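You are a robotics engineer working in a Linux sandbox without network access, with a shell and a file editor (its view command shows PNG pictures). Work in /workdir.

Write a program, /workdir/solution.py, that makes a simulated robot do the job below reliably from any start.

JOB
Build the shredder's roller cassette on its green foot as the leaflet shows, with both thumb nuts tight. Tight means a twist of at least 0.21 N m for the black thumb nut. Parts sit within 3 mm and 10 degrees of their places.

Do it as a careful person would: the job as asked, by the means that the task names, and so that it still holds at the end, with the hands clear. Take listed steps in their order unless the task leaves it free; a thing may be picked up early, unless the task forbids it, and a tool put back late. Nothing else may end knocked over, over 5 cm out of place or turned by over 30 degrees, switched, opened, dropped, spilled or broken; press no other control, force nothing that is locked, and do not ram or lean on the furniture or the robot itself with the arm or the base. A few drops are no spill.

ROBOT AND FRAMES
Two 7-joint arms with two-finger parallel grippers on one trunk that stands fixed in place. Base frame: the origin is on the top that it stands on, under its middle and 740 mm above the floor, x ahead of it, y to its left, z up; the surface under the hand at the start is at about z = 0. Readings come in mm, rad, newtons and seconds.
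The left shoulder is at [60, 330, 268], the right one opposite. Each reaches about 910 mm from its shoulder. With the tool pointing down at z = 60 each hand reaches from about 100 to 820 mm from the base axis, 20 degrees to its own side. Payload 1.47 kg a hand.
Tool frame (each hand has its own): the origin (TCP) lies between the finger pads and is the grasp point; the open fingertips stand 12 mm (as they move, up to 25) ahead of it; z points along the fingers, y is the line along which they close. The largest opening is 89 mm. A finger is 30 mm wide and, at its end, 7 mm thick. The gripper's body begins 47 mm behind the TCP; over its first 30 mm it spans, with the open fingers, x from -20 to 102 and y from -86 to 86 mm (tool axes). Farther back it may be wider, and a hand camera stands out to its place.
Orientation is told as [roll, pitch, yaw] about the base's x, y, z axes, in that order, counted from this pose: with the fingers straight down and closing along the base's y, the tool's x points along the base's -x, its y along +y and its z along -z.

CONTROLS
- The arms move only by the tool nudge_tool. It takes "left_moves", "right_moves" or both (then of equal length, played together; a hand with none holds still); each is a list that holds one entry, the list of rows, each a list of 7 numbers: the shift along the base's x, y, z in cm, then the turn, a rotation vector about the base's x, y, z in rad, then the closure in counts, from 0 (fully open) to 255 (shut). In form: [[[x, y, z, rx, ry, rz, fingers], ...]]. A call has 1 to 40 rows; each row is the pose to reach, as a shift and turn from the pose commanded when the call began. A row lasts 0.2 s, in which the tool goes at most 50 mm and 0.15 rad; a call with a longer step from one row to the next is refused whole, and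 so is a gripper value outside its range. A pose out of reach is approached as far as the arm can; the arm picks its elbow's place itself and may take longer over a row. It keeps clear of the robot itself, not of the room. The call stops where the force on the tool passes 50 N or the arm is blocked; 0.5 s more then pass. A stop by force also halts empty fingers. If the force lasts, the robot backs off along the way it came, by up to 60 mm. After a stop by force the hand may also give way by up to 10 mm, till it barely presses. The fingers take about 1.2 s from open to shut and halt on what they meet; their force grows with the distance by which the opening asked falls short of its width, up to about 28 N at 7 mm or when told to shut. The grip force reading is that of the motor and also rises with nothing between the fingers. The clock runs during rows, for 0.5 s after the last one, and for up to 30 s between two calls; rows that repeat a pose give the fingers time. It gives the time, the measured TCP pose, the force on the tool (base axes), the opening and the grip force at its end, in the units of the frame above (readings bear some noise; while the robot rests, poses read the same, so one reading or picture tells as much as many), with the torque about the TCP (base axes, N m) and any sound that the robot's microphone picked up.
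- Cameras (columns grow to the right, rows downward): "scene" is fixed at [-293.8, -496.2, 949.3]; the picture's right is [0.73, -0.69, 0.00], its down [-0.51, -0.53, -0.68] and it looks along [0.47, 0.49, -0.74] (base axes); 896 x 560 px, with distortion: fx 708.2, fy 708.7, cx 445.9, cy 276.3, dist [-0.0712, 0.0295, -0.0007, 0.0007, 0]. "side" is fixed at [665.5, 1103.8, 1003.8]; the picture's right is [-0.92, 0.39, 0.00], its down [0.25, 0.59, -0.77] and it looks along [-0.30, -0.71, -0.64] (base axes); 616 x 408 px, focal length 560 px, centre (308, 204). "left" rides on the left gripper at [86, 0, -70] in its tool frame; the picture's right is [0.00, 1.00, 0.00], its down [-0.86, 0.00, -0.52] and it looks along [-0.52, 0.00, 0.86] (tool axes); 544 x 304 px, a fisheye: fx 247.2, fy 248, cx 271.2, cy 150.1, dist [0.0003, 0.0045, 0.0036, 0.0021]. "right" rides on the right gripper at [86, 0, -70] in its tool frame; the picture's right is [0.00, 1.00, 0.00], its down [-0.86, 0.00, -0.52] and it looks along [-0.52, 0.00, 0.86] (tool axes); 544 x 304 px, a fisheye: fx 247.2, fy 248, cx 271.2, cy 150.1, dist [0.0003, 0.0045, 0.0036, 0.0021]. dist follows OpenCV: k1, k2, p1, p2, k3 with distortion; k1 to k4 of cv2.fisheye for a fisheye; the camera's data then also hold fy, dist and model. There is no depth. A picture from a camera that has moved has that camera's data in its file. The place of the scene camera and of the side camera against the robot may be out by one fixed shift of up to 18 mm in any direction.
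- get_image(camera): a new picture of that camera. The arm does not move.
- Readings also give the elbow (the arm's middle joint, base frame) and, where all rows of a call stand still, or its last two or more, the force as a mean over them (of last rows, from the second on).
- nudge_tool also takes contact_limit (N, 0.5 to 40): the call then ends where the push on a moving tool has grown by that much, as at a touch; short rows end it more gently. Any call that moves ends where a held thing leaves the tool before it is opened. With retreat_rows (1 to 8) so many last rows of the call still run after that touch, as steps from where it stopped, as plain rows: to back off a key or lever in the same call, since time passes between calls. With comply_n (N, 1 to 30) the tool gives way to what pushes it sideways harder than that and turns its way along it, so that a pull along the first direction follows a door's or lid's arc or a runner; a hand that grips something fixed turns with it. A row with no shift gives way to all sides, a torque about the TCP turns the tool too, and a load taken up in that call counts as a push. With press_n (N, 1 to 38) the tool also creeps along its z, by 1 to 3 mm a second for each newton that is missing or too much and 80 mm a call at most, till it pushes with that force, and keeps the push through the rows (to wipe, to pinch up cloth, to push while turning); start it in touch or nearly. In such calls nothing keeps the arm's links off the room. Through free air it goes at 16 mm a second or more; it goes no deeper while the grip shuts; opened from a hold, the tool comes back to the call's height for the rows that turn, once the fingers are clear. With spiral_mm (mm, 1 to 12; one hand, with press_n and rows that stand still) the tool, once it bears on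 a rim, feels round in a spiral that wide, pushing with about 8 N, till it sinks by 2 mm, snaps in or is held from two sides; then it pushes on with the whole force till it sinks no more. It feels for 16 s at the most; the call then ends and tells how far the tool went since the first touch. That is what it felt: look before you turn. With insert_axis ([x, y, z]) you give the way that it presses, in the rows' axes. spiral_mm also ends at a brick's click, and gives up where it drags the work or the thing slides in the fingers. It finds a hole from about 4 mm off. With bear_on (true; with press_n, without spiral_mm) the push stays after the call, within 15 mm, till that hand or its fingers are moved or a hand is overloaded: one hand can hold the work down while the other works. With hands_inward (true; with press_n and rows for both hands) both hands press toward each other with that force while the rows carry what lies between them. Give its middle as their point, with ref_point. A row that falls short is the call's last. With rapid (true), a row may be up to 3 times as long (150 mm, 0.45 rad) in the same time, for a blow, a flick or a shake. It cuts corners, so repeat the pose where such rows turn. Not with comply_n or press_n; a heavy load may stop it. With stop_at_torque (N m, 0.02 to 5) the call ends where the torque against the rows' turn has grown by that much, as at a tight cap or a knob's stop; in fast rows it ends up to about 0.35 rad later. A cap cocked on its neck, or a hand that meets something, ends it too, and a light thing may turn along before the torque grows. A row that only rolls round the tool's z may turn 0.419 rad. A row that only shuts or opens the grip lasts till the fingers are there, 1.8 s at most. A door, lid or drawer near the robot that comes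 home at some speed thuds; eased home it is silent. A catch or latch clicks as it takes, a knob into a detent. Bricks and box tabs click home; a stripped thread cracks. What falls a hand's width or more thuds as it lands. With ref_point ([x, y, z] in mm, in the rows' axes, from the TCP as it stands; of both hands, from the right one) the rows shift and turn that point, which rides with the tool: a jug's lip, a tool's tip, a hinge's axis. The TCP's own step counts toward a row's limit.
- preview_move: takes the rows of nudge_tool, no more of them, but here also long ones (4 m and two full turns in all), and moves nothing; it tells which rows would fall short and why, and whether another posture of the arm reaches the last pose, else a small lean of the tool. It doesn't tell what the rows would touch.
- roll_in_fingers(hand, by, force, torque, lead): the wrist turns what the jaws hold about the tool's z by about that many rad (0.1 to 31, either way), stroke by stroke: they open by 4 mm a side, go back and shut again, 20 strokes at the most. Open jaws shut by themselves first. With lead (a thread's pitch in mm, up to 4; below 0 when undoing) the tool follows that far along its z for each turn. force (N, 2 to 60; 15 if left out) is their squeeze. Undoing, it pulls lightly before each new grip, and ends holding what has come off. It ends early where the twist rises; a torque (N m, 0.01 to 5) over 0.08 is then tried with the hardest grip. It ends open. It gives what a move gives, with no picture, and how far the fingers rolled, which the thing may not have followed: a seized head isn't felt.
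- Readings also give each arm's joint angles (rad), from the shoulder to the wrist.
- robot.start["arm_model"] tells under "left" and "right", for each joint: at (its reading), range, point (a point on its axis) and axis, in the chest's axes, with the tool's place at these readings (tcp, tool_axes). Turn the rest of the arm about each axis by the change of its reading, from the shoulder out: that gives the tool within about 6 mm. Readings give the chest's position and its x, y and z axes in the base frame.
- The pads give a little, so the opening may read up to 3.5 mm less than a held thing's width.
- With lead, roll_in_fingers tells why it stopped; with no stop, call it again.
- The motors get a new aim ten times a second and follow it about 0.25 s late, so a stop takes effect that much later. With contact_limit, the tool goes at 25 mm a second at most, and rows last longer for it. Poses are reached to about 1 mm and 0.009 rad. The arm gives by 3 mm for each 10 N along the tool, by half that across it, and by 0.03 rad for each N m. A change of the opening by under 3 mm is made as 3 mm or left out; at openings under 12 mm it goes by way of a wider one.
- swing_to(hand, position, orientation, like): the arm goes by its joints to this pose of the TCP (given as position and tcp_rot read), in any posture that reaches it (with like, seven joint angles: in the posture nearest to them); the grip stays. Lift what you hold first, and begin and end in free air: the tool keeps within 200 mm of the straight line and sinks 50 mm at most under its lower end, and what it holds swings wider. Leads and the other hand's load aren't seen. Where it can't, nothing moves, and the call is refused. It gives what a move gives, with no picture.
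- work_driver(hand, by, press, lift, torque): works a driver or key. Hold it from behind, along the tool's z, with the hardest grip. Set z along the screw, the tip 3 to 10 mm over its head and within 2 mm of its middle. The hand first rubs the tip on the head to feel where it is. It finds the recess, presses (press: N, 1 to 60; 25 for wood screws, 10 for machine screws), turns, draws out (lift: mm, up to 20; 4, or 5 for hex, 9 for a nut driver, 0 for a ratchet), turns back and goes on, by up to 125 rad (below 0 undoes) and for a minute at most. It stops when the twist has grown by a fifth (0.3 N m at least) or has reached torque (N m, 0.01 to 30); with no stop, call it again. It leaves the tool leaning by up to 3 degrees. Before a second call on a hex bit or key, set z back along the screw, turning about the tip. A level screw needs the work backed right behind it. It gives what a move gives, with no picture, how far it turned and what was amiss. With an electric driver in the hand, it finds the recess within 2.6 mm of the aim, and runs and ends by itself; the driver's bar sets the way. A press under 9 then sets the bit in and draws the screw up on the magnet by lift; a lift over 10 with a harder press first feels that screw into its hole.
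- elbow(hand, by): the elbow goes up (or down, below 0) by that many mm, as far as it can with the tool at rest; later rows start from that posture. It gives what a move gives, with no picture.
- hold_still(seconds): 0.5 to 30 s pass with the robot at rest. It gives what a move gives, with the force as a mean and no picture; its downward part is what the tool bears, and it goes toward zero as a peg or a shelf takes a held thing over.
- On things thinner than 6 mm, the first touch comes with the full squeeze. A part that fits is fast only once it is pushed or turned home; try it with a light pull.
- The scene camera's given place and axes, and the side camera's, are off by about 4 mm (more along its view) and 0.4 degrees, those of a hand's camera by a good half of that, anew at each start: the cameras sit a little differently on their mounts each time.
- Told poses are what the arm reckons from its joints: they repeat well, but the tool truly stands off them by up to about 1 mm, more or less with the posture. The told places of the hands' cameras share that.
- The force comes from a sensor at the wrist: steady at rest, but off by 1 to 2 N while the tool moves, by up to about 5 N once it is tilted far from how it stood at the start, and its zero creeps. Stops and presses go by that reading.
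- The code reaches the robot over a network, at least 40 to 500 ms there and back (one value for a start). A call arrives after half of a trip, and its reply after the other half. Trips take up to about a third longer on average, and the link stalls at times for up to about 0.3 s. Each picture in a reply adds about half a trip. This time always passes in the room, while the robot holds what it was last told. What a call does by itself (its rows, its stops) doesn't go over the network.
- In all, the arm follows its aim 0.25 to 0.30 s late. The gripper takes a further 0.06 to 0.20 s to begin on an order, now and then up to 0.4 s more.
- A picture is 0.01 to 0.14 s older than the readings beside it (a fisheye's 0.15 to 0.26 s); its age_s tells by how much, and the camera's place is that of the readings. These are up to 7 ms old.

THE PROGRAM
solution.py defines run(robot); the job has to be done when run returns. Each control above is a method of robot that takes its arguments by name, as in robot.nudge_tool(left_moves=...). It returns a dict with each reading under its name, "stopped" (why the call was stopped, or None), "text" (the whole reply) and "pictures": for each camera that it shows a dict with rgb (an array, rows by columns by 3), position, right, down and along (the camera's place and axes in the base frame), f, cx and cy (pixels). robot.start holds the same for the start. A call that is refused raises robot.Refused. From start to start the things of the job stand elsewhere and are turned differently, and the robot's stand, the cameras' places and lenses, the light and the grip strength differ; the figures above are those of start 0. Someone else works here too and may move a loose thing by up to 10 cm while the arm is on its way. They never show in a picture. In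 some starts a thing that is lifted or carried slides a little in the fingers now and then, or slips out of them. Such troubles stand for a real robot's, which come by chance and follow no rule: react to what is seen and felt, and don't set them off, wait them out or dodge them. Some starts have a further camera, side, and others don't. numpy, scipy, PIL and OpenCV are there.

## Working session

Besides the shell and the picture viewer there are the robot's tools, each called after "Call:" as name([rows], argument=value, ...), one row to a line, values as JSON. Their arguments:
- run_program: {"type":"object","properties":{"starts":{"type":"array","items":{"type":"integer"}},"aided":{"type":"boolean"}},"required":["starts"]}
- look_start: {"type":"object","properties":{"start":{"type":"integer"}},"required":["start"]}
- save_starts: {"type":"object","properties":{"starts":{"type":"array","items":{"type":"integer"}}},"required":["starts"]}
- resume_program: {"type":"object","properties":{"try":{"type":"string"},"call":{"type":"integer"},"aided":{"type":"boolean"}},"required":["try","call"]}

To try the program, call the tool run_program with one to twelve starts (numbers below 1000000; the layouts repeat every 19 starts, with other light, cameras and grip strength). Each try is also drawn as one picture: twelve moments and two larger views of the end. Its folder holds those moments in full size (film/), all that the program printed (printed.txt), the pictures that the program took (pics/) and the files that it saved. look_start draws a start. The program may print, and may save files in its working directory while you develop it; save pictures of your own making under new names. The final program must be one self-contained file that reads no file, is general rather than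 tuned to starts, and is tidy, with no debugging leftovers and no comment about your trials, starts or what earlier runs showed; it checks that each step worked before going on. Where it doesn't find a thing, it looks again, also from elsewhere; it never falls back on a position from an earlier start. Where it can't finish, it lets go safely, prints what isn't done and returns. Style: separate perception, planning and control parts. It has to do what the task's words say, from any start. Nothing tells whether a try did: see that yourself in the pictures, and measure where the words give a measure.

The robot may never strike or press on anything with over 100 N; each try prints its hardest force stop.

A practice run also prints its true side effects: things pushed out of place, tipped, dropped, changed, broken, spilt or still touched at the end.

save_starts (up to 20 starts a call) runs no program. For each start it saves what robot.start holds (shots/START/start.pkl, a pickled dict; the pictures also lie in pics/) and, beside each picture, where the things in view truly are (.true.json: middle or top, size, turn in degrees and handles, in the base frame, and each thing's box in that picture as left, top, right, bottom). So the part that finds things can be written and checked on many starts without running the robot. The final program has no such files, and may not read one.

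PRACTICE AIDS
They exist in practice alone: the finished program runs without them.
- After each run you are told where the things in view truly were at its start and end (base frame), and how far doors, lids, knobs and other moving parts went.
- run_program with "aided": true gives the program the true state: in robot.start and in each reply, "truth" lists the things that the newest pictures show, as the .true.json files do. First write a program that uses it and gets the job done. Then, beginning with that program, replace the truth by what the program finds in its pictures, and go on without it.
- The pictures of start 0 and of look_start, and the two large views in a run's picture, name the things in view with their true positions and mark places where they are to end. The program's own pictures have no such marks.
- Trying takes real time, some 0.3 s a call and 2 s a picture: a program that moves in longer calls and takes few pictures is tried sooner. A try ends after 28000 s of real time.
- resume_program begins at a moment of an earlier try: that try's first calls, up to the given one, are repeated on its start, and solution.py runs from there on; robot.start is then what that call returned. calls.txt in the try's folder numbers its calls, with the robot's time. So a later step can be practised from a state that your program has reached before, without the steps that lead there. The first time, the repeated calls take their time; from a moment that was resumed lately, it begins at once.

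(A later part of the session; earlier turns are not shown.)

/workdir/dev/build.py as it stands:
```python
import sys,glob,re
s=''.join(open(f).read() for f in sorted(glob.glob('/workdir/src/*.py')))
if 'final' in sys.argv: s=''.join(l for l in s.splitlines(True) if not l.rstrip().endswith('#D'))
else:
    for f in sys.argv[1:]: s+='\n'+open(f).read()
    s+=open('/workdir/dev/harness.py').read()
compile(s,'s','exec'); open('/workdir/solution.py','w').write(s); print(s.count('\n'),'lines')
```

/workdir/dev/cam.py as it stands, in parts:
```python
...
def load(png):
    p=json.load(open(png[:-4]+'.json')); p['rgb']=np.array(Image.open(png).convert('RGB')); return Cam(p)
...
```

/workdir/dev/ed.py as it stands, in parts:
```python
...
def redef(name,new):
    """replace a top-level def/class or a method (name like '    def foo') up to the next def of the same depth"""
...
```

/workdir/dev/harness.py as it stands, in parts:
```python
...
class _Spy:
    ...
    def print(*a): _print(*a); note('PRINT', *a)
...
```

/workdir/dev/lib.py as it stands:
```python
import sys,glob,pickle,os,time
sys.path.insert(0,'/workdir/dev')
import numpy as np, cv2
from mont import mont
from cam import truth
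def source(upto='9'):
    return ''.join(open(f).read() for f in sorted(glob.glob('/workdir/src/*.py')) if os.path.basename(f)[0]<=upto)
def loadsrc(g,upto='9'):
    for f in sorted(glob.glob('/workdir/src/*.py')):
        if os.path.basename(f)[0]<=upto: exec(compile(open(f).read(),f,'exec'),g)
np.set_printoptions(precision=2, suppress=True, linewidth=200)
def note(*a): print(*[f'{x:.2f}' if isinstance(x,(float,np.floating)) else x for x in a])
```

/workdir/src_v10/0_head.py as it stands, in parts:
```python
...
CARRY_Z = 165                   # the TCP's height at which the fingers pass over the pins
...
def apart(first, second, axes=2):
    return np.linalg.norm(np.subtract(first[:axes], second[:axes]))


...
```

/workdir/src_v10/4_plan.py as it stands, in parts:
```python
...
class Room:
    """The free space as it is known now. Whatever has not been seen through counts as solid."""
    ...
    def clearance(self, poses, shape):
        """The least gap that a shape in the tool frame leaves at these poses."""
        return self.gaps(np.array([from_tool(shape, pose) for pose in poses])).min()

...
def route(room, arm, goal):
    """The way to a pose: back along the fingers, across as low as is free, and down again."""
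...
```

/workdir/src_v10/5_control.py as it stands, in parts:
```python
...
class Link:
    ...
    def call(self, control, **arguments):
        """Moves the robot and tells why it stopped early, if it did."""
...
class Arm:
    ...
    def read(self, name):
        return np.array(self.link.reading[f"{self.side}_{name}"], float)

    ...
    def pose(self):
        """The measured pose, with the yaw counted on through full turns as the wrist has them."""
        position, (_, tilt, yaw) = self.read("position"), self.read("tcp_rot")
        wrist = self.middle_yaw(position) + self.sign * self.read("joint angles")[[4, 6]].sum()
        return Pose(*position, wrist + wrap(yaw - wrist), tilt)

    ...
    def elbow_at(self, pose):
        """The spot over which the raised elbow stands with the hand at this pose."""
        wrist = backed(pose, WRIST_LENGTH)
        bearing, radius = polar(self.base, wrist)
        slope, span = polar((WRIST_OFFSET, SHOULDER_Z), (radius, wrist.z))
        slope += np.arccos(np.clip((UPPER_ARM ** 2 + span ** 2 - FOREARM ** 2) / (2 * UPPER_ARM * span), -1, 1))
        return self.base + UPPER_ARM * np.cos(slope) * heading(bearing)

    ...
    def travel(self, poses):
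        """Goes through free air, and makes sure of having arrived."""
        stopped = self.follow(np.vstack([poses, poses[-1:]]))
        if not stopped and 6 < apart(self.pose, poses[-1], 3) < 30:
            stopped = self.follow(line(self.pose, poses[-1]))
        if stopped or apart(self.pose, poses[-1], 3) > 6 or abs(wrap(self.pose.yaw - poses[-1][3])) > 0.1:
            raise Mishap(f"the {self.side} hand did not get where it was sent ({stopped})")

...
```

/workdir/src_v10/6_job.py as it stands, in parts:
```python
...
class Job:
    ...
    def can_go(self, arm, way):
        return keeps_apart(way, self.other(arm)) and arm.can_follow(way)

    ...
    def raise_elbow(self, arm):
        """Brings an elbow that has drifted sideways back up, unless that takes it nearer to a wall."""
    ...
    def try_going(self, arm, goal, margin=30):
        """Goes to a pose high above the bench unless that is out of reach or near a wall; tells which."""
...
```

```bash
cd /workdir; sed -n 420,600p src/6_job.py; cat src/4_plan.py
```

```text
        arm.travel(line(arm.pose, raised(arm.pose, CARRY_Z)))
        arm.opening = FULL_OPENING

    def work_down(self, seat):
        """Lets the load down, and helps it on for as long as it is seen to hang above its seat."""
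        for turn in deg([7, -14, 21, -28, 35, -42, 50, -25]):
            arm = self.active
            if arm.load:
                self.lead_down(arm, seat)
                arm.let_go(8)
            place = self.inspect(seat)
            if place is None:
                raise Mishap(f"the {seat.kind.name} is not on its pins")
            if place[2] < seat.z + SEATED:
                return
            note("HANGS", place[2] - seat.z)  #D
            self.help_down(seat, place, turn)
        raise Mishap(f"the {seat.kind.name} does not go down to its seat")

    def wind_back(self, arm, seat, angle):
        """Lets go of the nut, turns the wrist to this angle before the middle of its range and grips again."""
        stud = seat_place(arm.foot, seat)
        arm.let_go(10)
        goal = Pose(*stud[:2], max(arm.pose.z, seat.z + 4 + fingertip(NUT.width)), arm.middle_yaw(stud) + angle, 0)
        arm.travel(line(arm.pose, arm.pose._replace(yaw=goal.yaw), turn_step=0.38))
        arm.settle(goal)
        unloaded = arm.read("torque")[2]
        arm.fingers(0)
        if not arm.holds(NUT):
            raise Mishap("the thumb nut left its stud")
        return unloaded

    def screw_down(self, arm, seat):
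        """Runs the held nut down its stud, stroke by stroke, until it meets the end plate."""
        arm.fingers(0)
        for _ in range(16):
            home = arm.twist(arm.pose.yaw - arm.middle_yaw(arm.pose) + STROKE / 2, 0.2, press_n=3, stop_at_torque=0.1)
            note("  stroke", home, arm.pose.z)  #D
            if home:
                return
            self.wind_back(arm, seat, STROKE / 2)
        raise Mishap("the thumb nut does not run down")

    def tighten(self, arm, seat):
        """Turns the nut on slowly until the wrist feels the twist. It aims high, and lower if the pads slip."""
        for aim in TIGHT + np.array([0.09, 0.06, 0.04, 0.04, 0.03, 0.03, 0.02, 0.02, 0.01, 0.01]):
            unloaded = self.wind_back(arm, seat, 1)
            reached = arm.twist(1.9, 0.05, stop_at_torque=max(0.05, float(aim + unloaded - arm.read("torque")[2])))
            note("  twist", aim, reached, unloaded, arm.read("gripper_force"))  #D
            if reached:
                break
        arm.let_go(10)
        place = self.inspect(seat)
        if not reached or place is None or place[2] > seat.z + SEATED:
            raise Mishap("the thumb nut is not tight on the end plate")
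        print(f"A thumb nut is tightened to {aim:.2f} N m.")

    # ---------------------------------------------------------------- the whole

    def come_clear(self, arm):
        """Lifts the hand clear. What it holds stays on the pins if it is on them, or else goes on the bench."""
        if arm.load and arm.holds(arm.load.kind):
            if not self.bench.is_taken(np.array(arm.pose)):
                self.set_down(arm, arm)
            elif arm.underside > SHAFT_TOP - 2:
                arm.travel(line(arm.pose, raised(arm.pose, POST_TOP + 14 - arm.load.rise)))
                self.set_down(arm, arm)
        arm.let_go(10)
        self.rise(arm)

    def take_stock(self, arm, seat, threaded):
        """After a mishap: looks at where it happened, and gives the place of a part on the seat's pins, if any."""
        spot = arm.pose
        self.come_clear(arm)
        place = self.inspect(seat) if threaded or apart(spot, arm.foot) < 150 else None
        if place is None:
            self.track_down(seat.kind, spot)
        return place

    def fill(self, seat, threaded=False):
        """Brings a part to this seat, again and again if need be, until it is seen to sit there."""
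        for attempt in range(10):
            note("STEP", seat.kind.name, seat.y, seat.z, self.link.reading["time"])  #D
            try:
                place = self.take_stock(self.active, seat, threaded) if attempt or threaded else None
                if place is None:
                    self.thread_on(self.take(seat.kind, self.fitters(seat)), seat)
                elif seat.kind is NUT:
                    self.grip_on_pins(self.active, seat, place)
                threaded = True
                if seat.kind is NUT:
                    self.screw_down(self.active, seat)
                    self.tighten(self.active, seat)
                else:
                    self.work_down(seat)
                self.bench.built[seat] = Part(seat.kind, seat_place(self.active.foot, seat))
                return
            except Mishap as mishap:
                print(f"Trying again, as {mishap}.")
        raise Mishap(f"the {seat.kind.name} could not be seated")

    def review(self):
        """Looks at the bushes again, which nothing holds down, and puts back any that has left its seat."""
        places = {seat: self.inspect(seat) for seat in self.bench.built if seat.kind is BUSH}
        empty = [seat for seat, place in places.items() if place is None or place[2] > seat.z + SEATED]
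        for seat in empty:
            print("A bush has left its seat.")
            del self.bench.built[seat]
        for seat in empty:
            self.fill(seat, threaded=True)

    def build(self):
        self.get_to_know()
        for part in self.bench.loose:
            part.certain = part.sightings > 1
        note("KNOWN", [(p.kind.name, *p.place[:2].round().astype(int).tolist(), p.sightings) for p in self.bench.loose])  #D
        for seat in leaflet():
            self.fill(seat)
            if seat.kind is NUT:
                self.review()

    def stand_down(self):
        """Leaves both hands empty and clear of the work."""
        for step in (self.come_clear, self.park):
            try:
                step(self.active)
            except Mishap as mishap:
                print(f"The {self.active.side} hand may not be clear, as {mishap}.")


def run(robot):
    job = Job(robot)
    try:
        job.build()
        print("The cassette is built and both thumb nuts are tight.")
    except Exception as trouble:  # whatever went wrong, the hands still have to let go
        note(traceback.format_exc())  #D
        missing = [seat.kind.name for seat in leaflet() if seat not in job.bench.built]
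        print(f"Not done, as {trouble}. Still to be fitted: {', '.join(missing)}.")
    job.stand_down()
# ================================================================== PLANNING

@cache
def hand_points(opening):
    """Points on those faces of the gripper that can meet something below or beside it."""
    points = []
    for corners, half in finger_outline(opening):
        for y, z, _ in border(np.array(corners), 0, lambda side: np.arange(0, 1, 9 / np.linalg.norm(side)))[:, :3]:
            points += [(x, side * y, z) for x in (-half, 0, half) for side in (1, -1)]
    for back, front, half, behind in HAND_BLOCKS:
        face = ground_grid((0, -1), (1.01, 1.01), 0.25)[:, ::2].reshape(-1, 3)
        points += [(back + x * (front - back), y * half, -z) for x, y, _ in face for z in (behind, behind + 50)]
    return np.array(points)


class Load:
    """A part in a hand, and where it sits against that hand."""

    def __init__(self, kind, pose, place):
        self.kind, self.tilt = kind, pose.tilt
        self.ahead, self.aside = heading(pose.yaw + np.array([0, np.pi / 2])) @ (place[:2] - pose[:2])
        self.rise, self.turn = place[2] - pose.z, place[3] - pose.yaw
        self.shape = to_tool(np.vstack(blocks_of(kind, place)), pose)

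    def carry_at(self, tilt):
        """From now on the part is to be carried with the hand at another tilt."""
        points = from_tool(self.shape, Pose(0, 0, 0, 0, tilt))
        self.tilt, self.ahead, self.rise = tilt, points[:, 0].mean(), points[:, 2].min()

    def place(self, poses):
        """The part's place with the hand at one pose, or at many."""
        x, y, z, yaw, _ = np.transpose(poses)
        shift = self.ahead * heading(yaw) + self.aside * heading(yaw + np.pi / 2)
        return np.transpose([x + shift[..., 0], y + shift[..., 1], z + self.rise, yaw + self.turn, 0 * z, 0 * z])


class Room:
    """The free space as it is known now. Whatever has not been seen through counts as solid."""

    AHEAD = heading(deg(np.arange(-60, 61, 4)))
    AMPLE = 60

    def __init__(self, bench, without=None):
        self.origin = bench.grid[0, 0, :2]
        free = [cv2.morphologyEx(level, cv2.MORPH_CLOSE, disc(3)) for level in bench.clear]
        self.free = (np.dstack([cv2.distanceTransform(level, cv2.DIST_L2, 5) for level in free]) - 2) * bench.CELL
        self.tops = np.array([*bench.LEVELS[1:], TALL])
        _, labels, stats, _ = cv2.connectedComponentsWithStats(bench.clear[0])
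        top = bench.grid[labels == 1 + stats[1:, cv2.CC_STAT_AREA].argmax()][::5, :2]
        self.walls = (top @ self.AHEAD.T).max(0)
        self.bodies = STAND + bench.foot_bodies() + [
            body_of(part.kind, part.place) for part in [*bench.loose, *bench.built.values()] if part is not without]

    def gaps(self, points):
        """How far each point is from anything that stands on or behind the bench."""
        ground, z = points[..., :2], points[..., 2]
        cells = np.clip(np.rint((ground - self.origin) / Bench.CELL), 0, np.subtract(self.free.shape[:2], 1))
        unknown = np.maximum(self.free[cells[..., 0].astype(int), cells[..., 1].astype(int)], z[..., None] - self.tops)
        gaps = np.minimum(unknown.min(-1), (self.walls - ground @ self.AHEAD.T).min(-1)).clip(max=self.AMPLE)
        low, high = ground.reshape(-1, 2).min(0), ground.reshape(-1, 2).max(0)
        for body in self.bodies:
            if apart(body, np.clip(body[:2], low, high)) < sum(body[3:6]) + self.AMPLE:
                gaps = np.minimum(gaps, np.maximum(box_distance(ground, body) - body.rounding, z - body.top))
        return gaps

    def clearance(self, poses, shape):
        """The least gap that a shape in the tool frame leaves at these poses."""
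        return self.gaps(np.array([from_tool(shape, pose) for pose in poses])).min()

    def elbow_gap(self, spot):
        """The gap that an elbow over this spot leaves to a wall that faces the robot."""
        return (self.walls - self.AHEAD @ spot)[self.AHEAD[:, 0] > 0.65].min() - ELBOW_SIZE

    def bareness(self, kind, places):
        """How wide the bare bench is around what lies under a part at each of these places."""
        flat = places * (1, 1, 0, 1, 0, 0)
        return self.gaps(np.concatenate([outline_of(kind, flat)[:, ::3], flat[:, None, :3]], 1)).min(1)

    def fall_risk(self, load, way):
        """How badly it could end if the load slipped out: worse over other things, and from high up."""
        places = load.place(way)
        height = places[:, 2]
        return np.sum(np.exp(-self.bareness(load.kind, places).clip(0) / (6 + height / 8)) + height / 1000 + 0.03)


def keeps_apart(way, other):
    """Whether a hand on this way stays well away from the other arm; one that starts near it may get away."""
    gaps = [np.linalg.norm(from_tool(HAND_BALLS, pose)[:, None] - other.balls, axis=2).min() for pose in way]
    return min(gaps) > min(ARMS_APART, gaps[0] - 20) and gaps[-1] > min(ARMS_APART, gaps[0] - 3)


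# ------------------------------------------------------------------ ways

def eased(length):
    """Shares of a way of this many full steps, with a soft start and a soft end."""
    count = int(np.ceil(length)) + 2
    speeds = np.minimum(np.minimum(np.arange(1, count + 1), np.arange(count, 0, -1)), 3)
    return (np.cumsum(speeds) / speeds.sum())[:, None]


def line(start, goal, turn_step=TURN_STEP):
    change = np.subtract(goal, start)
    length = max(np.linalg.norm(change[:3]) / STEP, np.linalg.norm(change[3:]) / turn_step)
    return start + change * eased(length) if length > 0.02 else np.array([goal])


def arc(base, start, goal, bulge=0):
    """The way from one pose to another around the arm's own base, swinging that far outward."""
    first, last = (np.array([*polar(base, pose), *pose[2:]]) for pose in (start, goal))
    change = last - first
    length = np.linalg.norm([change[0] * (max(first[1], last[1]) + max(bulge, 0)),
                             abs(change[1]) + 3 * abs(bulge), change[2]])
    shares = eased(max(length / STEP, np.linalg.norm(change[3:]) / TURN_STEP))
    steps = first + change * shares
    return np.c_[base + (steps[:, 1:2] + bulge * np.sin(np.pi * shares)) * heading(steps[:, 0]), steps[:, 2:]]


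def backed(pose, distance):
    return Pose(*from_tool(np.array([0, 0, -distance]), pose), *pose[3:])


def raised(pose, z):
    """The pose with the TCP at least that high. Close to the robot, a tilted hand first draws back along itself."""
    rise = max(0, z - pose.z)
    close = min(apart(base, pose) for base in BASES.values()) < 260
    back = min(rise / np.cos(pose.tilt), 65 / max(abs(np.sin(pose.tilt)), 0.01))
    return backed(pose, close * back)._replace(z=pose.z + rise)


def lifted(arm):
    """The pose in which the load is off what it lay on, and above the loose parts."""
    return raised(arm.pose, max(OVER_PARTS - arm.load.rise, arm.pose.z + 15))


def route(room, arm, goal):
    """The way to a pose: back along the fingers, across as low as is free, and down again."""
    start = arm.pose
    ends = [raised(pose, CARRY_Z) for pose in (start, goal)]
    for height in (CARRY_Z, 240, TALL + 45):
        first, last = (pose._replace(z=max(pose.z, height)) for pose in ends)
        across = arc(arm.base, first, last)
        if room.clearance(across, arm.shape) > 12:
            break
    legs = [(start, ends[0]), (ends[0], first), None, (last, ends[1]), (ends[1], goal)]
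    return np.vstack([line(*leg) if leg else across for leg in legs if not leg or apart(*leg, 3) > 2])


def ways_up(room, arm):
    """Ways for an empty hand up into free air. Where it is cramped, it straightens or swings aside as it rises."""
    start, top = arm.pose, raised(arm.pose, CARRY_Z)
    shifts = [np.zeros(2), *70 * heading(deg(np.arange(0, 360, 45)))]
    ends = [Pose(*top[:2] + shift, top.z, top.yaw, share * top.tilt) for shift, share in product(shifts, (1, 0.5, 0))]
    margin = min(3, room.clearance([start], arm.shape) - 1)
    for end in sorted(ends, key=lambda end: arm.crowding(end) + 6 * (end != top) + apart(end, top) / 20):
        if end == top or room.clearance(line(start, end), arm.shape) > margin:
            yield line(start, end)


def bare_spots(room, arm, yaw_at):
    """Poses with the load just above bare bench, at the yaw given for each bearing; and how bare it is there."""
    spots = [arm.wound(Pose(*arm.base + radius * heading(bearing), OVER_PARTS - arm.load.rise, yaw_at(bearing),
                            arm.load.tilt))
             for bearing, radius in product(deg(np.arange(-100, 101, 5)), range(260, 640, 25))]
    return [(spot, bare) for spot, bare in zip(spots, room.bareness(arm.load.kind, arm.load.place(spots)))
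            if bare > 10 and arm.strain(spot) < np.inf]


def hauls(room, arm, endings, down_to=None):
    """Ways for the load through one of the endings; first those that keep it low and over bare bench.

    An ending is a cost, a spot and the way on from that spot. The hand may have to go on down from there.
    """
    start = lifted(arm)
    endings = (ending for ending in sorted(endings, key=lambda ending: ending[0] + apart(ending[1], start) / 150)
               if down_to is None or room.clearance([ending[1]._replace(z=down_to)], arm.shape) > 8)
    endings = list(islice(endings, 30))
    options = []
    for (cost, spot, onward), bulge in product(endings, (0, -45, 45, -90, 90)):
        across = arc(arm.base, start, spot, bulge)
        if max(arm.strain(Pose(*pose)) for pose in across[::3]) < arm.strain(start) + 3:
            options.append((cost + room.fall_risk(arm.load, across), across, onward))
    margin = min(6, room.clearance([start], arm.shape) - 1)
    low = (np.vstack([line(arm.pose, start), across, onward])
           for _, across, onward in sorted(options, key=lambda option: option[0])[:60]
           if room.clearance([*across, *onward[:-3]], arm.shape) > margin)
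    goals = (Pose(*onward[-1]) for _, _, onward in endings)
    high = (route(room, arm, goal) for goal in goals if room.clearance([goal], arm.shape) > 6)
    return chain(islice(low, 8), islice(high, 8))


def ways_to_pins(room, arm, goal):
    """Ways for a load to a pose over the pins: low up to the foot, then up and across."""
    endings = []
    for spot, _ in bare_spots(room, arm, lambda bearing: goal.yaw) + [(lifted(arm), 0)]:
        if apart(spot, goal) < 240:
            above = spot._replace(z=goal.z)
            onward = np.vstack([line(spot, above), line(above, goal)])
            endings.append((room.fall_risk(arm.load, onward), spot, onward))
    return hauls(room, arm, endings)


def ways_to_bench(room, arm, taker):
    """Ways for a load to a spot in the open, where an upright hand of the taker can get it."""
    endings, start = [], lifted(arm)
    for turn in (0, -1.5, 1.5):
        twist = start.yaw - polar(arm.base, start)[0] + turn
        for spot, bare in bare_spots(room, arm, partial(np.add, twist)):
            above, taking = spot._replace(z=max(spot.z, start.z)), taker.lookout(*polar(taker.base, spot), spot.z, 0)
            cost = (room.AMPLE - bare) / 12 + taker.strain(taking) + arm.strain(spot) + abs(turn)
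            endings.append((cost + max(0, 330 - apart(taker.base, spot)) / 40, above, line(above, spot)))
    return hauls(room, arm, endings, -arm.load.rise)


# ------------------------------------------------------------------ grasps and seats

# A grasp: the hand's pose, the opening with which it comes down, and the tilt at which it has to
# put the part on the bench again; None if it holds the part squarely and can seat it.
Grasp = namedtuple("Grasp", "arm pose opening down_at cost")


def tips_above(tilt):
    """How high the middle of the fingertips stands when their lower corner is just clear."""
    return 1.5 + 15 * abs(np.sin(tilt))


def grasp_pose(kind, place, yaw, tilt=0, offset=0):
    """The pose with the part that far along the tool's x and the fingers' lower corner just clear."""
    tips = Pose(*place[:2] + offset * heading(yaw), place[2] + kind.waist + tips_above(tilt), yaw, tilt)
    return backed(tips, fingertip(kind.width))


def flat_choices(arm, part):
    """Costs, poses and tilts for putting down, for gripping a part that lies flat."""
    kind, tilts = part.kind, (-0.22, 0.22, -0.44, 0.44, -0.58, 0.66)
    if kind.length:
        turns, ways = deg([90, 270]), list(product((0, *tilts), range(-80, 81, 10)))
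    else:
        turns = deg(np.arange(0, 360, 20 if kind is GEAR else 15))
        ways = [(0, 0), (0, -8), (0, 8)] + [(tilt, -8 * np.sign(tilt)) for tilt in tilts]
    for turn, (tilt, offset) in product(turns, ways):
        pose = arm.wound(grasp_pose(kind, part.place, part.place[3] + turn, tilt, offset))
        if not tilt and (abs(offset) < 65 if kind.length else not offset):
            yield abs(offset) / 20 + abs(pose.yaw - arm.seat_yaw) / 3, pose, None
        else:
            yield abs(offset) / 20 + 4 * abs(tilt) + 6, pose, tilt


def righting_choices(arm, part):
    """The same for a part that leans, is tipped over or lies on something: tilting the hand rights it."""
    kind, turn = part.kind, turn_of(part.place)
    along = turn[:2, 1 if kind.length else 2]
    floor = blocks_of(kind, part.place)[..., 2].min()
    yaws = [yaw for yaw in polar((0, 0), along)[0] + deg(np.arange(0, 360, 15))
            if abs(along @ heading(yaw + np.pi / 2)) < 0.16]
    slides = range(-75, 76, 25) if kind.length else [0]
    for yaw, tilt, slide, shift, depth in product(yaws, np.arange(-0.6, 0.9, 0.2), slides, range(-8, 9, 4), (6, 2)):
        middle = part.place[:3] + turn @ (0, slide, (kind.waist + kind.height) / 2)
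        z = max(middle[2] - depth, floor + tips_above(tilt))
        tips = Pose(*middle[:2] + shift * heading(yaw), z, yaw, tilt)
        aside, _, ahead = to_tool(middle, tips)
        if abs(aside) < 11 and ahead < 1.5:
            pitch = wrap(np.arctan2(turn[:2, 2] @ heading(yaw), turn[2, 2]), np.pi * (1 + bool(kind.waist)))
            down_at = np.clip(tilt - pitch, *TILT_RANGE)
            off_centre = abs(aside) + 2 * ahead + abs(slide)
            cost = 12 * abs(pitch + down_at - tilt) + abs(tilt) + abs(down_at) + off_centre / 10
            yield cost, arm.wound(backed(tips, fingertip(kind.width))), down_at


def best_grasp(room, arm, part, like=None):
    """The best way for this arm to take a part without touching anything else, or None. It keeps close to like."""
    def change(pose):
        return 3 * abs(pose.yaw - like.yaw) + 10 * abs(pose.tilt - like.tilt) if like else 0

    choices = [(cost + arm.strain(pose) + change(pose), pose, down_at)
               for cost, pose, down_at in (flat_choices if part.flat else righting_choices)(arm, part)]
    found = []
    for cost, pose, down_at in sorted(choices, key=lambda choice: choice[0]):
        if cost + 1 > min([grasp.cost for grasp in found], default=80):
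            break
        for spare in (16, 9, 5):
            opening = round(part.kind.width + spare)
            clearance = room.clearance([pose, backed(pose, 70)][:1 + bool(pose.tilt)], hand_points(opening))
            if clearance > 1.5:
                found.append(Grasp(arm, pose, opening, down_at, cost + 12 / clearance + 16 / spare))
                break
    return min(found, key=lambda grasp: grasp.cost, default=None)


def pose_over(arm, seat, z):
    """The upright pose that holds the load in line with its seat, its underside at this height."""
    load, place, yaw = arm.load, seat_place(arm.foot, seat), arm.seat_yaw
    if load.kind.hexagon or load.kind.length:
        yaw += wrap(place[3] - load.turn - yaw, np.pi if load.kind.length else np.pi / 3)
    return Pose(*np.array([*place[:2], z]) - load.place(Pose(0, 0, 0, yaw, 0))[:3], yaw, 0)


def leaning_poses(arm, tips, outward, lean, opening):
    """The two poses with the fingertips at a point and the hand leaning in a direction."""
    return [arm.wound(backed(Pose(*tips, *way), fingertip(opening)))
            for way in ((outward, lean), (outward + np.pi, -lean))]


def pressing_poses(arm, seat, place):
    """Poses that push the high end of a jammed bar level: astride its post, and leaning away from the pins."""
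    outward = arm.foot[3] + np.copysign(np.pi / 2, heading(arm.foot[3]) @ place[4:])
    top = max(place[2] - 8, seat.z - 2) + seat.kind.height
    tips = [*arm.foot[:2] + (POST_Y - 10) * heading(outward), top + 8.5]
    return leaning_poses(arm, tips, outward, 0.6, ASTRIDE)


def grazing_poses(arm, part, side):
    """Poses from which the shut fingertips, going toward the foot's middle, graze a part's rim on this side."""
    outward, along = arm.foot[3] + np.pi * (side < 0), (part.place[:2] - arm.foot[:2]) / SHAFT_Y
    tips = part.place[:2] + (part.kind.width / 2 + 7) * heading(outward) + 30 * along
    return leaning_poses(arm, [*tips, part.place[2] + part.kind.height - 8], outward, 0.25, 0)
```

```bash
cd /workdir; cat src/0_head.py; cat dev/v35.py; cat dev/harness.py; cat dev/chk.py; ls runs | tail -30
```

```text
"""Builds the shredder's roller cassette on its green foot, as the leaflet shows.

The file has four parts: perception (pictures to poses), planning (poses to grasps and
paths), control (the arms) and the job, which strings them together. Units are mm, rad and N.
"""
import copy
from collections import namedtuple
from contextlib import contextmanager
from dataclasses import dataclass
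from functools import cache, cached_property, partial
from itertools import chain, islice, product

import cv2
import numpy as np
from scipy import ndimage
from scipy.spatial.transform import Rotation

deg = np.radians

# ------------------------------------------------------------------ the parts and the leaflet

# Colours are flags: a middling grey counts both as bright and as black.
UNSEEN, WOOD, BRIGHT, BLACK, BLUE, GREEN, BRONZE, OTHER = 0, 1, 2, 4, 8, 16, 32, 64

# width is the size across the jaws; a kind with a length is a flat bar along its own y, with
# bores for the shafts and holes for the posts; below its waist a kind has only a narrower neck.
Kind = namedtuple("Kind", "name colour width height bore waist neck length hole hexagon", defaults=(0, 0, 0, 0, False))
GEAR = Kind("gear", BRIGHT, 48.4, 12, 12.9, hexagon=True)
RING = Kind("ring", BRIGHT, 55, 11, 13.5, hexagon=True)
SPACER = Kind("spacer", BLUE, 29.3, 11, 14.9)
BUSH = Kind("bush", BRONZE, 23.4, 18, 10.7, waist=9, neck=16)
NUT = Kind("thumb nut", BLACK, 28.5, 17.7, 9.4, waist=7, neck=17)
COVER = Kind("gear cover", BLACK, 54, 8, 16, length=180, hole=15)
PLATE = Kind("end plate", GREEN, 50, 10, 16.5, length=180, hole=9.5)
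FOOT = Kind("foot", GREEN, 78.8, 18, 0, length=188.8)
DISCS, BARS = (GEAR, RING, SPACER, BUSH, NUT), (COVER, PLATE)

# The foot's frame: x runs away from the label, y to the left as seen from the label's side.
FOOT_HALF = np.array([39.4, 94.4])
FOOT_TOP = 18
SHAFT_Y, SHAFT_TOP = 22, 117.5
POST_Y, POST_TOP = 75, 121
HEXAGON_TOP = 95
PINS = [(SHAFT_Y, 4.9, SHAFT_TOP), (POST_Y, 3.9, POST_TOP)]

# A seat: where along the foot a part goes, the height of its underside, and its turn there.
Seat = namedtuple("Seat", "kind y z turn")


def leaflet():
    """The seats in the order of the leaflet's steps."""
    flats = {SHAFT_Y: deg(30), -SHAFT_Y: deg(40)}
    seats = [Seat(GEAR, y, FOOT_TOP, flats[y]) for y in (SHAFT_Y, -SHAFT_Y)]
    seats.append(Seat(COVER, 0, 31, 0))
    for layer in range(5):
        y, z = SHAFT_Y * (-1) ** layer, 39 + RING.height * layer
        seats += [Seat(RING, y, z, flats[y]), Seat(SPACER, -y, z, 0)]
    seats.append(Seat(PLATE, 0, 96, 0))
    seats += [Seat(BUSH, y, 97, 0) for y in (SHAFT_Y, -SHAFT_Y)]
    return seats + [Seat(NUT, y, 106, 0) for y in (POST_Y, -POST_Y)]


# ------------------------------------------------------------------ the robot and its ways

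BASES = {"left": (60.0, 330.0), "right": (60.0, -330.0)}
FULL_OPENING = 88.7
SHOULDER_Z, UPPER_ARM, FOREARM, WRIST_OFFSET, WRIST_LENGTH, REACH = 268, 298, 351, 76, 247, 760
USUAL_JOINTS = (-0.4, 0, 2, 0, 1.5, 0)
TOOL_DOWN = np.diag([-1.0, 1.0, -1.0])
MOUNT_DOUBT = np.array([5, 5, 5, 1, 1, 1])
# The gripper's body and its camera: from and to along the tool's x, half-width, start behind the TCP.
HAND_BLOCKS = [(-22, 22, 52, 47), (-40, 40, 52, 65), (-58, -30, 18, 75), (20, 112, 25, 62), (100, 130, 25, 90),
               (-50, 50, 50, 170)]
# The middles of balls that cover the hand, and how far they keep from those of the other arm.
HAND_BALLS = np.array([(0, 35, -25), (0, -35, -25), (75, 0, -85), (0, 0, -90), (0, 0, -170), (0, 0, -250)])
ARMS_APART = 155
ELBOW_SIZE = 150                # how far the forearm may stand out around the elbow's joint

# An upright body: its middle, yaw and half-sizes, the radius that rounds it off, and its top.
Body = namedtuple("Body", "x y yaw half_x half_y rounding top")
STAND = [Body(*base, 0, 0, 0, radius, top) for base in BASES.values() for radius, top in ((65, 13), (56, 330))] + [
    Body(0, 0, 0, 0, 0, 50, 125), Body(-15, 0, 0, 90, 28, 0, 125), Body(-100, 0, 0, 100, 0, 30, np.inf)]

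STEP, TURN_STEP = 44, 0.135     # the most that a row shifts and turns the hand
CARRY_Z = 165                   # the TCP's height at which the fingers pass over the pins
OVER_PARTS = 32                 # the height at which a load passes over the loose parts
LOWEST_OVER_PINS = 77           # the TCP's height at which the gripper's body still clears them
TALL = 290                      # nothing that stands on the bench is taken to be taller
HOVER = 62                      # how far before its grasp the hand looks at a part
TOUCH = 8                       # the push that counts as meeting something
SEATED = 3.5                    # a part seen no higher than this above its seat sits on it
PLAIN = 0.7                     # the share of a part's edges that one picture has to bear out for that
STROKE = 4.8                    # one turn of the wrist on a nut
TILT_RANGE = (-0.6, 0.9)        # how far the hand can tilt with its fingertips on the bench
ASTRIDE = 24                    # the opening at which the fingers pass on both sides of a post
TIGHT = 0.21                    # N m

# ------------------------------------------------------------------ geometry

# A pose of a hand: the TCP, the yaw, and the tilt about the closing line (camera up is positive).
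Pose = namedtuple("Pose", "x y z yaw tilt")
# A place of a thing: x, y and z of its underside, its yaw, and its lean about the base's x and y.
X, Y, Z, YAW, LEAN_X, LEAN_Y = np.eye(6)


def wrap(angle, period=2 * np.pi):
    return (angle + period / 2) % period - period / 2


def heading(angle):
    return np.stack([np.cos(angle), np.sin(angle)], -1)


def apart(first, second, axes=2):
    return np.linalg.norm(np.subtract(first[:axes], second[:axes]))


def polar(base, point):
    x, y = np.subtract(point[:2], base)
    return np.arctan2(y, x), np.hypot(x, y)


def tool_axes(pose):
    return TOOL_DOWN @ Rotation.from_euler("yz", [pose[4], pose[3]]).as_matrix().T


def from_tool(points, pose):
    return points @ tool_axes(pose) + pose[:3]


def to_tool(points, pose):
    return (points - pose[:3]) @ tool_axes(pose).T


def box_distance(points, box):
    """The level distance from points to a box given by its middle, yaw and half-sizes."""
    local = (points - np.array(box[:2])) @ heading(box[2] + np.array([0, np.pi / 2])).T
    return np.linalg.norm(np.maximum(abs(local) - box[3:5], 0), axis=-1)


def turn_of(places):
    places = np.asarray(places, float)
    return (Rotation.from_rotvec(places[..., [4, 5, 3]] * (1, 1, 0))
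            * Rotation.from_rotvec(places[..., [4, 5, 3]] * (0, 0, 1))).as_matrix()


def blocks_of(kind, place):
    """Points on the edges of the one or two convex blocks that make up a thing at this place."""
    plan = heading(deg(np.arange(0, 360, 15)))
    if kind.length:
        plan = plan / abs(plan).max(1, keepdims=True) * (1, kind.length / kind.width)
    sizes = [(kind.width, kind.waist, kind.height), (kind.neck, 0, kind.waist)][:1 + bool(kind.waist)]
    blocks = [[(*point * width / 2, z) for z in ends for point in plan] for width, *ends in sizes]
    return np.array(blocks) @ turn_of(place).T + place[:3]


def body_of(kind, place):
    points = np.vstack(blocks_of(kind, place))
    size = (kind.width / 2, kind.length / 2, 0) if kind.length else (0, 0, kind.width / 2)
    return Body(*points.mean(0)[:2], place[3], *size, points[:, 2].max())


def seat_place(foot, seat):
    return foot + np.array([*seat.y * heading(foot[3] + np.pi / 2), seat.z, seat.turn, 0, 0])


def fingertip(opening):
    """How far ahead of the TCP the fingertips stand at this opening."""
    return np.sqrt(55 ** 2 - (opening / 2 - 8.9) ** 2) - 30.04


def finger_outline(opening):
    """Corners (y, z) of one finger and of its linkage in the tool frame, and their half-widths."""
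    y, z = opening / 2, fingertip(opening)
    knee = (55.7 + 0.34 * opening, -36 - 0.36 * opening)
    return [([(y, z), (y + 7, z), (y + 7, z - 12), (y, z - 12)], 16),
            ([(y, z - 9), (y + 13, z - 9), (y + 14, z - 50), (y, z - 50)], 16),
            ([(y + 6, z - 36), (y + 24, z - 38), knee, (knee[0], knee[1] - 16), (20, -60)], 13)]


from dbg import *
import glob
w=np.array([.7071,-.7071,0])
for d in sorted(glob.glob('/workdir/runs/*_start*')):
    n=int(d.split('start')[-1])
    if n%19!=7 or not os.path.exists(d+'/shots.pkl'): continue
    D=pickle.load(open(d+'/shots.pkl','rb'))
    C=D.get('calls') if isinstance(D,dict) else None
    if not C: continue
    e=np.array([c['right_elbow'] for c in C])@w; k=e.argmax(); c=C[k]
    print(d.split('/')[-1],len(C),'start',round(np.array(D['start']['right_elbow'])@w),'max',e.max().round(),k,np.array(c['right_position']),np.array(c['right_joint angles']),np.array(c['right_elbow']))
rr,b=replay('053_start26',24); room=Room(b); print(room.walls[3:6], np.degrees(np.arctan2(*room.AHEAD[3:6].T[::-1])))
D=pickle.load(open('/workdir/runs/053_start26/shots.pkl','rb'))
seen=None
for c in D['calls']:
    p=np.array(c['right_position'])
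    if seen is None or apart(p,seen,3)>60:
        seen=p; print(p,np.array(c['right_tcp_rot'])[1:],np.array(c['right_joint angles'])[:4],np.array(c['right_elbow']),round(np.array(c['right_elbow'])@w))
print(D['start']['arm_model']['right'])


# ------------------------------------------------------------------ development only
import pickle, time as _time, traceback
np.set_printoptions(precision=2, suppress=True, linewidth=200)
_LOG = []
def note(*a):
    _LOG.append(' '.join(f'{x:.2f}' if isinstance(x, (float, np.floating)) else str(x) for x in a))
    with open('log.txt', 'a') as f: f.write(_LOG[-1] + '\n')
class _Spy:
    def __init__(s, r):
        s.r = r; s.start = r.start; s.Refused = r.Refused; s.last = r.start; s.shots = []; s.n = 0; s.calls = []
    def __getattr__(s, name):
        def call(**k):
            s.n += 1
            out = getattr(s.r, name)(**k)
            if name == 'get_image':
                c = k['camera']
                s.shots.append(dict(side=c, pic=out['pictures'][c], reading={a: b for a, b in s.last.items() if a.startswith(c + '_') or a == 'time'}, truth=out.get('truth')))
                note('    pic', len(s.shots) - 1, c, 'call', s.n)
                if out.get('truth') and c + '_position' in s.last:
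                    p = np.array(s.last[c + '_position'])
                    near = sorted((t for t in out['truth'] if np.hypot(*(p[:2] - t['centre'][:2])) < 16), key=lambda t: -t['centre'][2])[:1]
                    for t in near: note('    truth', t['name'], t['centre'], t['yaw'], t['tilt'], 'tcp', p)
            elif name == 'preview_move':
                if 'would fall short' in out['text']: note('    preview', out['text'][:260].replace('\n', ' '))
            else:
                s.last = out
                s.calls.append({a: b for a, b in out.items() if a not in ('pictures', 'truth', 'text')})
                if out['stopped']: note('    stop', s.n, out['stopped'])
                for l in out['text'].split('\n'):
                    if 'sound' in l or 'heard' in l: note('    sound', s.n, l[:100])
            return out
        return call
_run = run
def run(robot):
    spy = _Spy(robot); t0 = _time.time(); c0 = _time.process_time()
    global print
    _print = print
    def print(*a): _print(*a); note('PRINT', *a)
    try: _run(spy)
    except Exception: print(traceback.format_exc()[-1200:])
    finally:
        print('sim %.0f s, real %.0f s, cpu %.0f s, %d calls, %d pics' % (spy.last['time'], _time.time() - t0, _time.process_time() - c0, spy.n, len(spy.shots)))
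        pickle.dump(dict(shots=spy.shots, start=robot.start, calls=spy.calls), open('shots.pkl', 'wb'))
# verdict from the last truth in a run's shots + log
import sys,glob,re,pickle,numpy as np
for d in sorted(glob.glob(f'/workdir/runs/{sys.argv[1]}_*'),key=lambda d:int(d.split('start')[-1])):
    L=open(d+'/log.txt').read()
    print(d.split('/')[-1],'built' if 'cassette is built' in L else 'NOT','retries',L.count('Trying again'),'hangs',L.count('HANGS'),'margin',L.count('  margin'),'unflip',L.count('UNFLIP'),'unreach',L.count('unreachable'),re.findall(r'tightened to (\S+)',L),re.findall(r'sim (\d+)',L))
061_start1011
061_start1012
061_start1018
061_start1031
062_start112
062_start113
062_start114
062_start115
062_start116
062_start117
062_start118
062_start119
062_start120
062_start121
062_start122
062_start123
063_start117
064_start117
065_start1001
065_start1002
065_start1003
065_start1005
065_start1006
065_start1008
065_start1009
065_start1010
065_start1013
065_start1014
065_start1015
065_start1016
```

```bash
cd /workdir; head -60 runs/065_start1014/log.txt | grep -v "pic " ; cat > dev/v37.py <<'E'
from dbg import *
import glob,sys
w=np.array([.7071,-.7071,0])
D=pickle.load(open('/workdir/runs/%s/shots.pkl'%sys.argv[1],'rb'))
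seen=None
for i,c in enumerate(D['calls'][:int(sys.argv[2])]):
    p=np.array(c['right_position']); e=np.array(c['right_elbow'])
    if seen is None or apart(p,seen,3)>30 or apart(e,se,3)>20:
        seen=p; se=e; print(i,p.round(),np.array(c['right_tcp_rot'])[1:],np.array(c['right_joint angles'])[:4],e.round(),round(e@w),c['stopped'])
E
cd dev; python3 v37.py 065_start1014 45; cat dbg.py
```

```text
  parked right True [346.9 -80.7]
  elbow left 89.55 62.21
  parked left True [277.6 641.7]
gauge right [339.03 227.12] -45.23 [ 0.02  0.84 -1.63  0.19  0.04  0.15] 0.86 4
    stop 46 stopped in row 22 (right hand): the arm was blocked (forearm on something outside); the commanded pose is now the measured one
PRINT Looking again, as the right hand did not get where it was sent (stopped in row 22 (right hand): the arm was blocked (forearm on something outside); the commanded pose is now the measured one).
  elbow right 195.43 10.73
  parked right True [ 337.  -245.3]
  elbow left 117.99 39.74
  parked left True [277.5 641.9]
  elbow right 88.16 14.10
gauge right [338.9  227.19] -45.34 [ 0.28 -0.03  0.06 -0.04  0.23 -0.02] 0.85 4
  elbow right 105.71 85.71
  parked right True [ 337.5 -244.8]
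gauge left [339.   226.23] -45.05 [ 0.1   0.88  0.9   0.04 -0.11 -0.01] 0.83 4
label 0.08 0.00
KNOWN [('thumb nut', 926, 171, 1), ('thumb nut', 80, 135, 1), ('gear', 561, 161, 1), ('ring', 489, 581, 10), ('ring', 643, 552, 9), ('spacer', 54, -99, 6), ('gear cover', 9, 177, 7), ('end plate', 238, -173, 11), ('spacer', 131, 1, 13), ('gear', 448, 408, 12), ('gear', 649, 266, 12), ('ring', 607, 393, 14), ('bush', 561, 444, 15), ('thumb nut', 566, 306, 19), ('ring', 283, 350, 20), ('ring', 312, 530, 11), ('spacer', 156, 165, 20), ('bush', 371, 386, 17), ('spacer', 199, 119, 21), ('spacer', 218, 294, 20), ('thumb nut', 384, 142, 24)]
STEP gear 22 18 193.40
    truth cream gear [447.0, 406.0, 6.0] 132.00 0 tcp [447.7 407.6  85.8]
  closer [446.04 406.16   0.     0.21   0.     0.  ] [446.04 406.16  24.29   3.7    0.  ] 64 1.35
  grip 47.9 22.5 [-0.34  0.14  0.71  0.01  0.01]
DROP gear 9 23 [167.   7.  57.]
PRINT Trying again, as (practice drop).
STEP gear 22 18 218.30
  rise [475.7  189.9   57.1    4.26   0.01] [475.7  189.9  165.     4.26   0.01]
0 [347. -81. 400.] [ 0.1  -2.43] [ 0.59 -0.39  0.1   1.96] [   4. -361.  559.] 258 None
9 [ 435. -194.  344.] [ 0.65 -2.79] [ 0.39 -0.75 -0.03  2.61] [ -89. -392.  518.] 214 None
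10 [289.  -2. 346.] [ 0.1  -2.18] [ 0.71 -0.36  0.21  2.08] [  11. -357.  560.] 260 None
11 [290.  -2. 345.] [ 0.65 -2.18] [ 0.77 -0.75  0.16  2.6 ] [ -62. -437.  517.] 265 None
12 [340. 226. 175.] [0.   0.06] [ 1.17  0.57 -0.09  1.4 ] [ 143. -145.  486.] 204 None
14 [340. 226. 175.] [-0.   -2.38] [ 1.48  0.63 -0.53  1.4 ] [ 104. -124.  479.] 161 None
15 [340. 226. 175.] [0.   2.67] [ 1.62  0.69 -0.73  1.4 ] [  85. -113.  470.] 140 None
16 [ 351. -219.  394.] [ 0.1  -2.89] [ 1.46 -0.86 -0.59  2.1 ] [  68. -526.  492.] 420 stopped in row 22 (right hand): the arm was blocked (forearm on something outside); the commanded pose is now the measured one
17 [ 352. -219.  394.] [ 0.1  -2.89] [ 0.44 -0.61 -0.04  2.13] [ -53. -386.  538.] 235 None
18 [ 337. -245.  399.] [ 0.1  -2.85] [ 0.44 -0.69 -0.08  2.16] [ -70. -396.  527.] 230 None
29 [ 361. -221.  346.] [ 0.64 -2.79] [ 0.43 -1.1  -0.07  2.75] [-154. -433.  448.] 197 None
30 [ 361. -220.  345.] [ 0.11 -2.79] [ 0.46 -0.63 -0.07  2.29] [ -56. -392.  535.] 238 None
31 [243. -68. 345.] [ 0.1  -2.19] [ 0.74 -0.63  0.16  2.28] [ -42. -412.  535.] 261 None
32 [243. -68. 345.] [ 0.65 -2.18] [ 0.8  -1.11  0.12  2.75] [-112. -497.  445.] 272 None
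33 [341. 226. 174.] [-0.    0.06] [ 1.26  0.58 -0.22  1.41] [ 132. -140.  485.] 192 None
35 [340. 227. 175.] [ 0.   -2.39] [ 1.57  0.67 -0.65  1.4 ] [  93. -117.  473.] 149 None
36 [341. 226. 175.] [0.   2.68] [ 1.68  0.73 -0.84  1.39] [  75. -105.  462.] 127 None
37 [341. 226. 175.] [0.   2.68] [ 1.21  0.57 -0.14  1.41] [ 138. -144.  487.] 200 None
38 [ 337. -245.  400.] [ 0.1  -2.85] [ 0.89 -0.75 -0.34  2.15] [ -30. -467.  517.] 309 None
39 [ 338. -245.  400.] [ 0.1  -2.85] [ 0.78 -0.72 -0.28  2.15] [ -41. -450.  521.] 289 None
from lib import *
import re
loadsrc(globals(),'9')
class Run:
    def __init__(s,name):
        s.dir=f'/workdir/runs/{name}'; s.d=pickle.load(open(s.dir+'/shots.pkl','rb')); s.log=open(s.dir+'/log.txt').read().split('\n')
        class R: pass
        r=R(); r.start=s.d['start']; s.job=Job(r); s.arms={a.side:a for a in s.job.arms}
        for l in s.log:
            if l.startswith('gauge'):
                v=list(map(float,re.findall(r'-?\d+\.?\d*',l))); a=s.arms[l.split()[1]]; a.foot=np.array([v[0],v[1],0,deg(v[2]),0,0]); a.mount=np.array(v[3:9])
    def pic(s,i):
        sh=s.d['shots'][i]; a=s.arms[sh['side']]; a.link.reading=sh['reading']; return a,a.picture(sh['pic']),sh
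def overlay(p,sets,centre,half=75,z=4,cols=((255,0,0),(0,255,255),(255,255,0))):
    c=np.clip(np.round(centre).astype(int),half,[544-half,304-half]); im=cv2.resize(np.clip(p.smooth,0,255).astype(np.uint8)[c[1]-half:c[1]+half,c[0]-half:c[0]+half],None,fx=z,fy=z,interpolation=cv2.INTER_CUBIC)
    for P,col in zip(sets,cols):
        for q in P-c+half: cv2.circle(im,(int(((q[0]+.5)*z-.5)*16),int(((q[1]+.5)*z-.5)*16)),18,col,-1,cv2.LINE_AA,4)
    return im
def model_px(p,kind,place): return p.project(put(visible(partial(part_edges,kind),p,place),place)[0])
def replay(name,upto):
    """the bench as it was after picture upto-1"""
    r=Run(name); b=r.job.bench; b.note_foot(r.arms['left'].foot)
    for i in range(upto):
        a,p,sh=r.pic(i); b.note_wood(p); b.note_parts(p)
        if i==22:
            for q in b.loose: q.certain=q.sightings>1
    return r,b
```

```bash
cd /workdir/dev; cat ed.py | head -40; cat > e70.py <<'E'
from ed import *
redef('    def raise_elbow', '''    def raise_elbow(self, arm):
        """Brings up an elbow that has drifted sideways or is about to, unless that takes it nearer to a wall."""
        now, up, upper_arm_roll = arm.read("elbow")[:2], arm.elbow_at(arm.pose), arm.read("joint angles")[2]
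        if (apart(now, up) > 80 or abs(upper_arm_roll) > 0.35) and arm.pose.z > CARRY_Z - 10:
            room = Room(self.bench)
            if room.elbow_gap(up) > min(30, room.elbow_gap(now)):
                self.link.call("elbow", hand=arm.side, by=300)
                note("  elbow", arm.side, apart(now, up), apart(arm.read("elbow"), up), upper_arm_roll, arm.read("joint angles")[1:3])  #D
''')
redef('    def try_going', '''    def try_going(self, arm, goal, margin=30):
        """Goes to a pose high above the bench unless that is out of reach or near a wall; tells which.

        Where the elbow could swing out as far as a wall, it is brought up several times on the way.
        """
        room = Room(self.bench)
        way = route(room, arm, goal)
        high = way[way[:, 2] > goal.z - 15]
        elbow_gap = room.elbow_gap(arm.elbow_at(goal))
        if min(room.clearance(high[len(high) // 3:], arm.shape), elbow_gap) < margin or not self.can_go(arm, way):
            return False
        for leg in np.array_split(way, 1 + len(way) // 8 * (elbow_gap < 150)):
            arm.travel(leg)
            self.raise_elbow(arm)
        return True
''')
E
python3 e70.py; cat x_first.py; cat x_drop.py x_d3.py
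```

```text
import glob
def sub(old,new,count=1):
    hits=[f for f in sorted(glob.glob('/workdir/src/*.py')) if old in open(f).read()]
    assert len(hits)==1,(len(hits),old[:80])
    s=open(hits[0]).read(); assert count==0 or s.count(old)==count,(s.count(old),old[:80]); open(hits[0],'w').write(s.replace(old,new))
def redef(name,new):
    """replace a top-level def/class or a method (name like '    def foo') up to the next def of the same depth"""
    import re
    hits=[f for f in sorted(glob.glob('/workdir/src/*.py')) if '\n'+name+'(' in open(f).read()]
    assert len(hits)==1,(len(hits),name)
    s=open(hits[0]).read(); a=s.index('\n'+name+'(')+1; ind=len(name)-len(name.lstrip())
    m=re.compile(r'\n+(?= {0,%d}[^ \n])'%ind).search(s,s.index(':\n',a))
    b=m.start() if m else len(s.rstrip('\n'))
    open(hits[0],'w').write(s[:a]+new.strip('\n')+s[b:])
_leaflet = leaflet
def leaflet(): return _leaflet()[:3]
# practice only: lets each part go once, somewhere on its way, to see how the recovery copes
_thread_on = Job.thread_on; _dropped = {}; _rng = None
def _thread(self, arm, seat):
    global _rng
    if _rng is None: _rng = np.random.default_rng(int(abs(self.link.reading['time'] * 10)))
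    if _dropped.get(seat, 0) >= DROPS.get(seat.kind.name, 1): return _thread_on(self, arm, seat)
    _dropped[seat] = _dropped.get(seat, 0) + 1
    way = next(w for w in ways_to_pins(Room(self.bench), arm, pose_over(arm, seat, POST_TOP + 12)) if self.can_go(arm, w))[:40]
    k = int(_rng.integers(3, max(4, int(len(way) * UPTO) - 1)))
    rows = arm.rows(way[:k + 3]); key = next(iter(rows))
    for row in rows[key][0][k:]: row[6] = float(max(0, (FULL_OPENING - seat.kind.width - 5) / 0.349))
    self.link.call('nudge_tool', **rows); arm.parked = False
    arm.load = None; arm.opening = seat.kind.width + 5
    note('DROP', seat.kind.name, k, len(way), np.round(way[k][:3] - np.r_[arm.foot[:2], 0]))
    raise Mishap('(practice drop)')
Job.thread_on = _thread
_note_stray = Bench.note_stray; _cases = []
def _ns(self, pictures, kind, spot):
    b = copy.copy(self); b.loose = copy.deepcopy(self.loose); b.built = list(self.built.values()); b.clear = None; b.grid = None
    ok = _note_stray(self, pictures, kind, spot)
    note('  CASE', len(_cases), ok)
    ps = []
    for p in pictures:
        ps.append(dict(rgb=p.smooth.clip(0, 255).astype(np.uint8), **{k: getattr(p, k) for k in ('position', 'axes', 'focal', 'centre', 'fisheye', 'dist', 'usable', 'colours')}))
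    _cases.append(1)
    pickle.dump(dict(pictures=ps, kind=kind.name, spot=np.array(spot), foot=self.foot, found=self.loose[-1].place if ok else None, truth=_TRUTH[0],
        loose=[(p.kind.name, p.place) for p in b.loose], built=[(p.kind.name, p.place) for p in b.built]), open(f'case{len(_cases) - 1:02d}.pkl', 'wb'))
    return ok
Bench.note_stray = _ns
_TRUTH = [None]; _look = Arm.look
def _lk(self):
    p = _look(self); _TRUTH[0] = self.link.robot.shots[-1]['truth']; return p
Arm.look = _lk
Job.screw_down = lambda self, arm, seat: None
Job.tighten = lambda self, arm, seat: (arm.let_go(10), arm.travel(line(arm.pose, raised(arm.pose, CARRY_Z))))
DROPS, UPTO = {}, 1.0
DROPS = {'gear': 1, 'gear cover': 1, 'ring': 0, 'spacer': 0, 'end plate': 1, 'bush': 3, 'thumb nut': 3}
UPTO = 0.9
```

```bash
cd /workdir; python3 dev/build.py dev/x_first.py; python3 -c "print([n for n in range(1000,1200) if n%19==7])"
```

```text
2001 lines
[1014, 1033, 1052, 1071, 1090, 1109, 1128, 1147, 1166, 1185]
```

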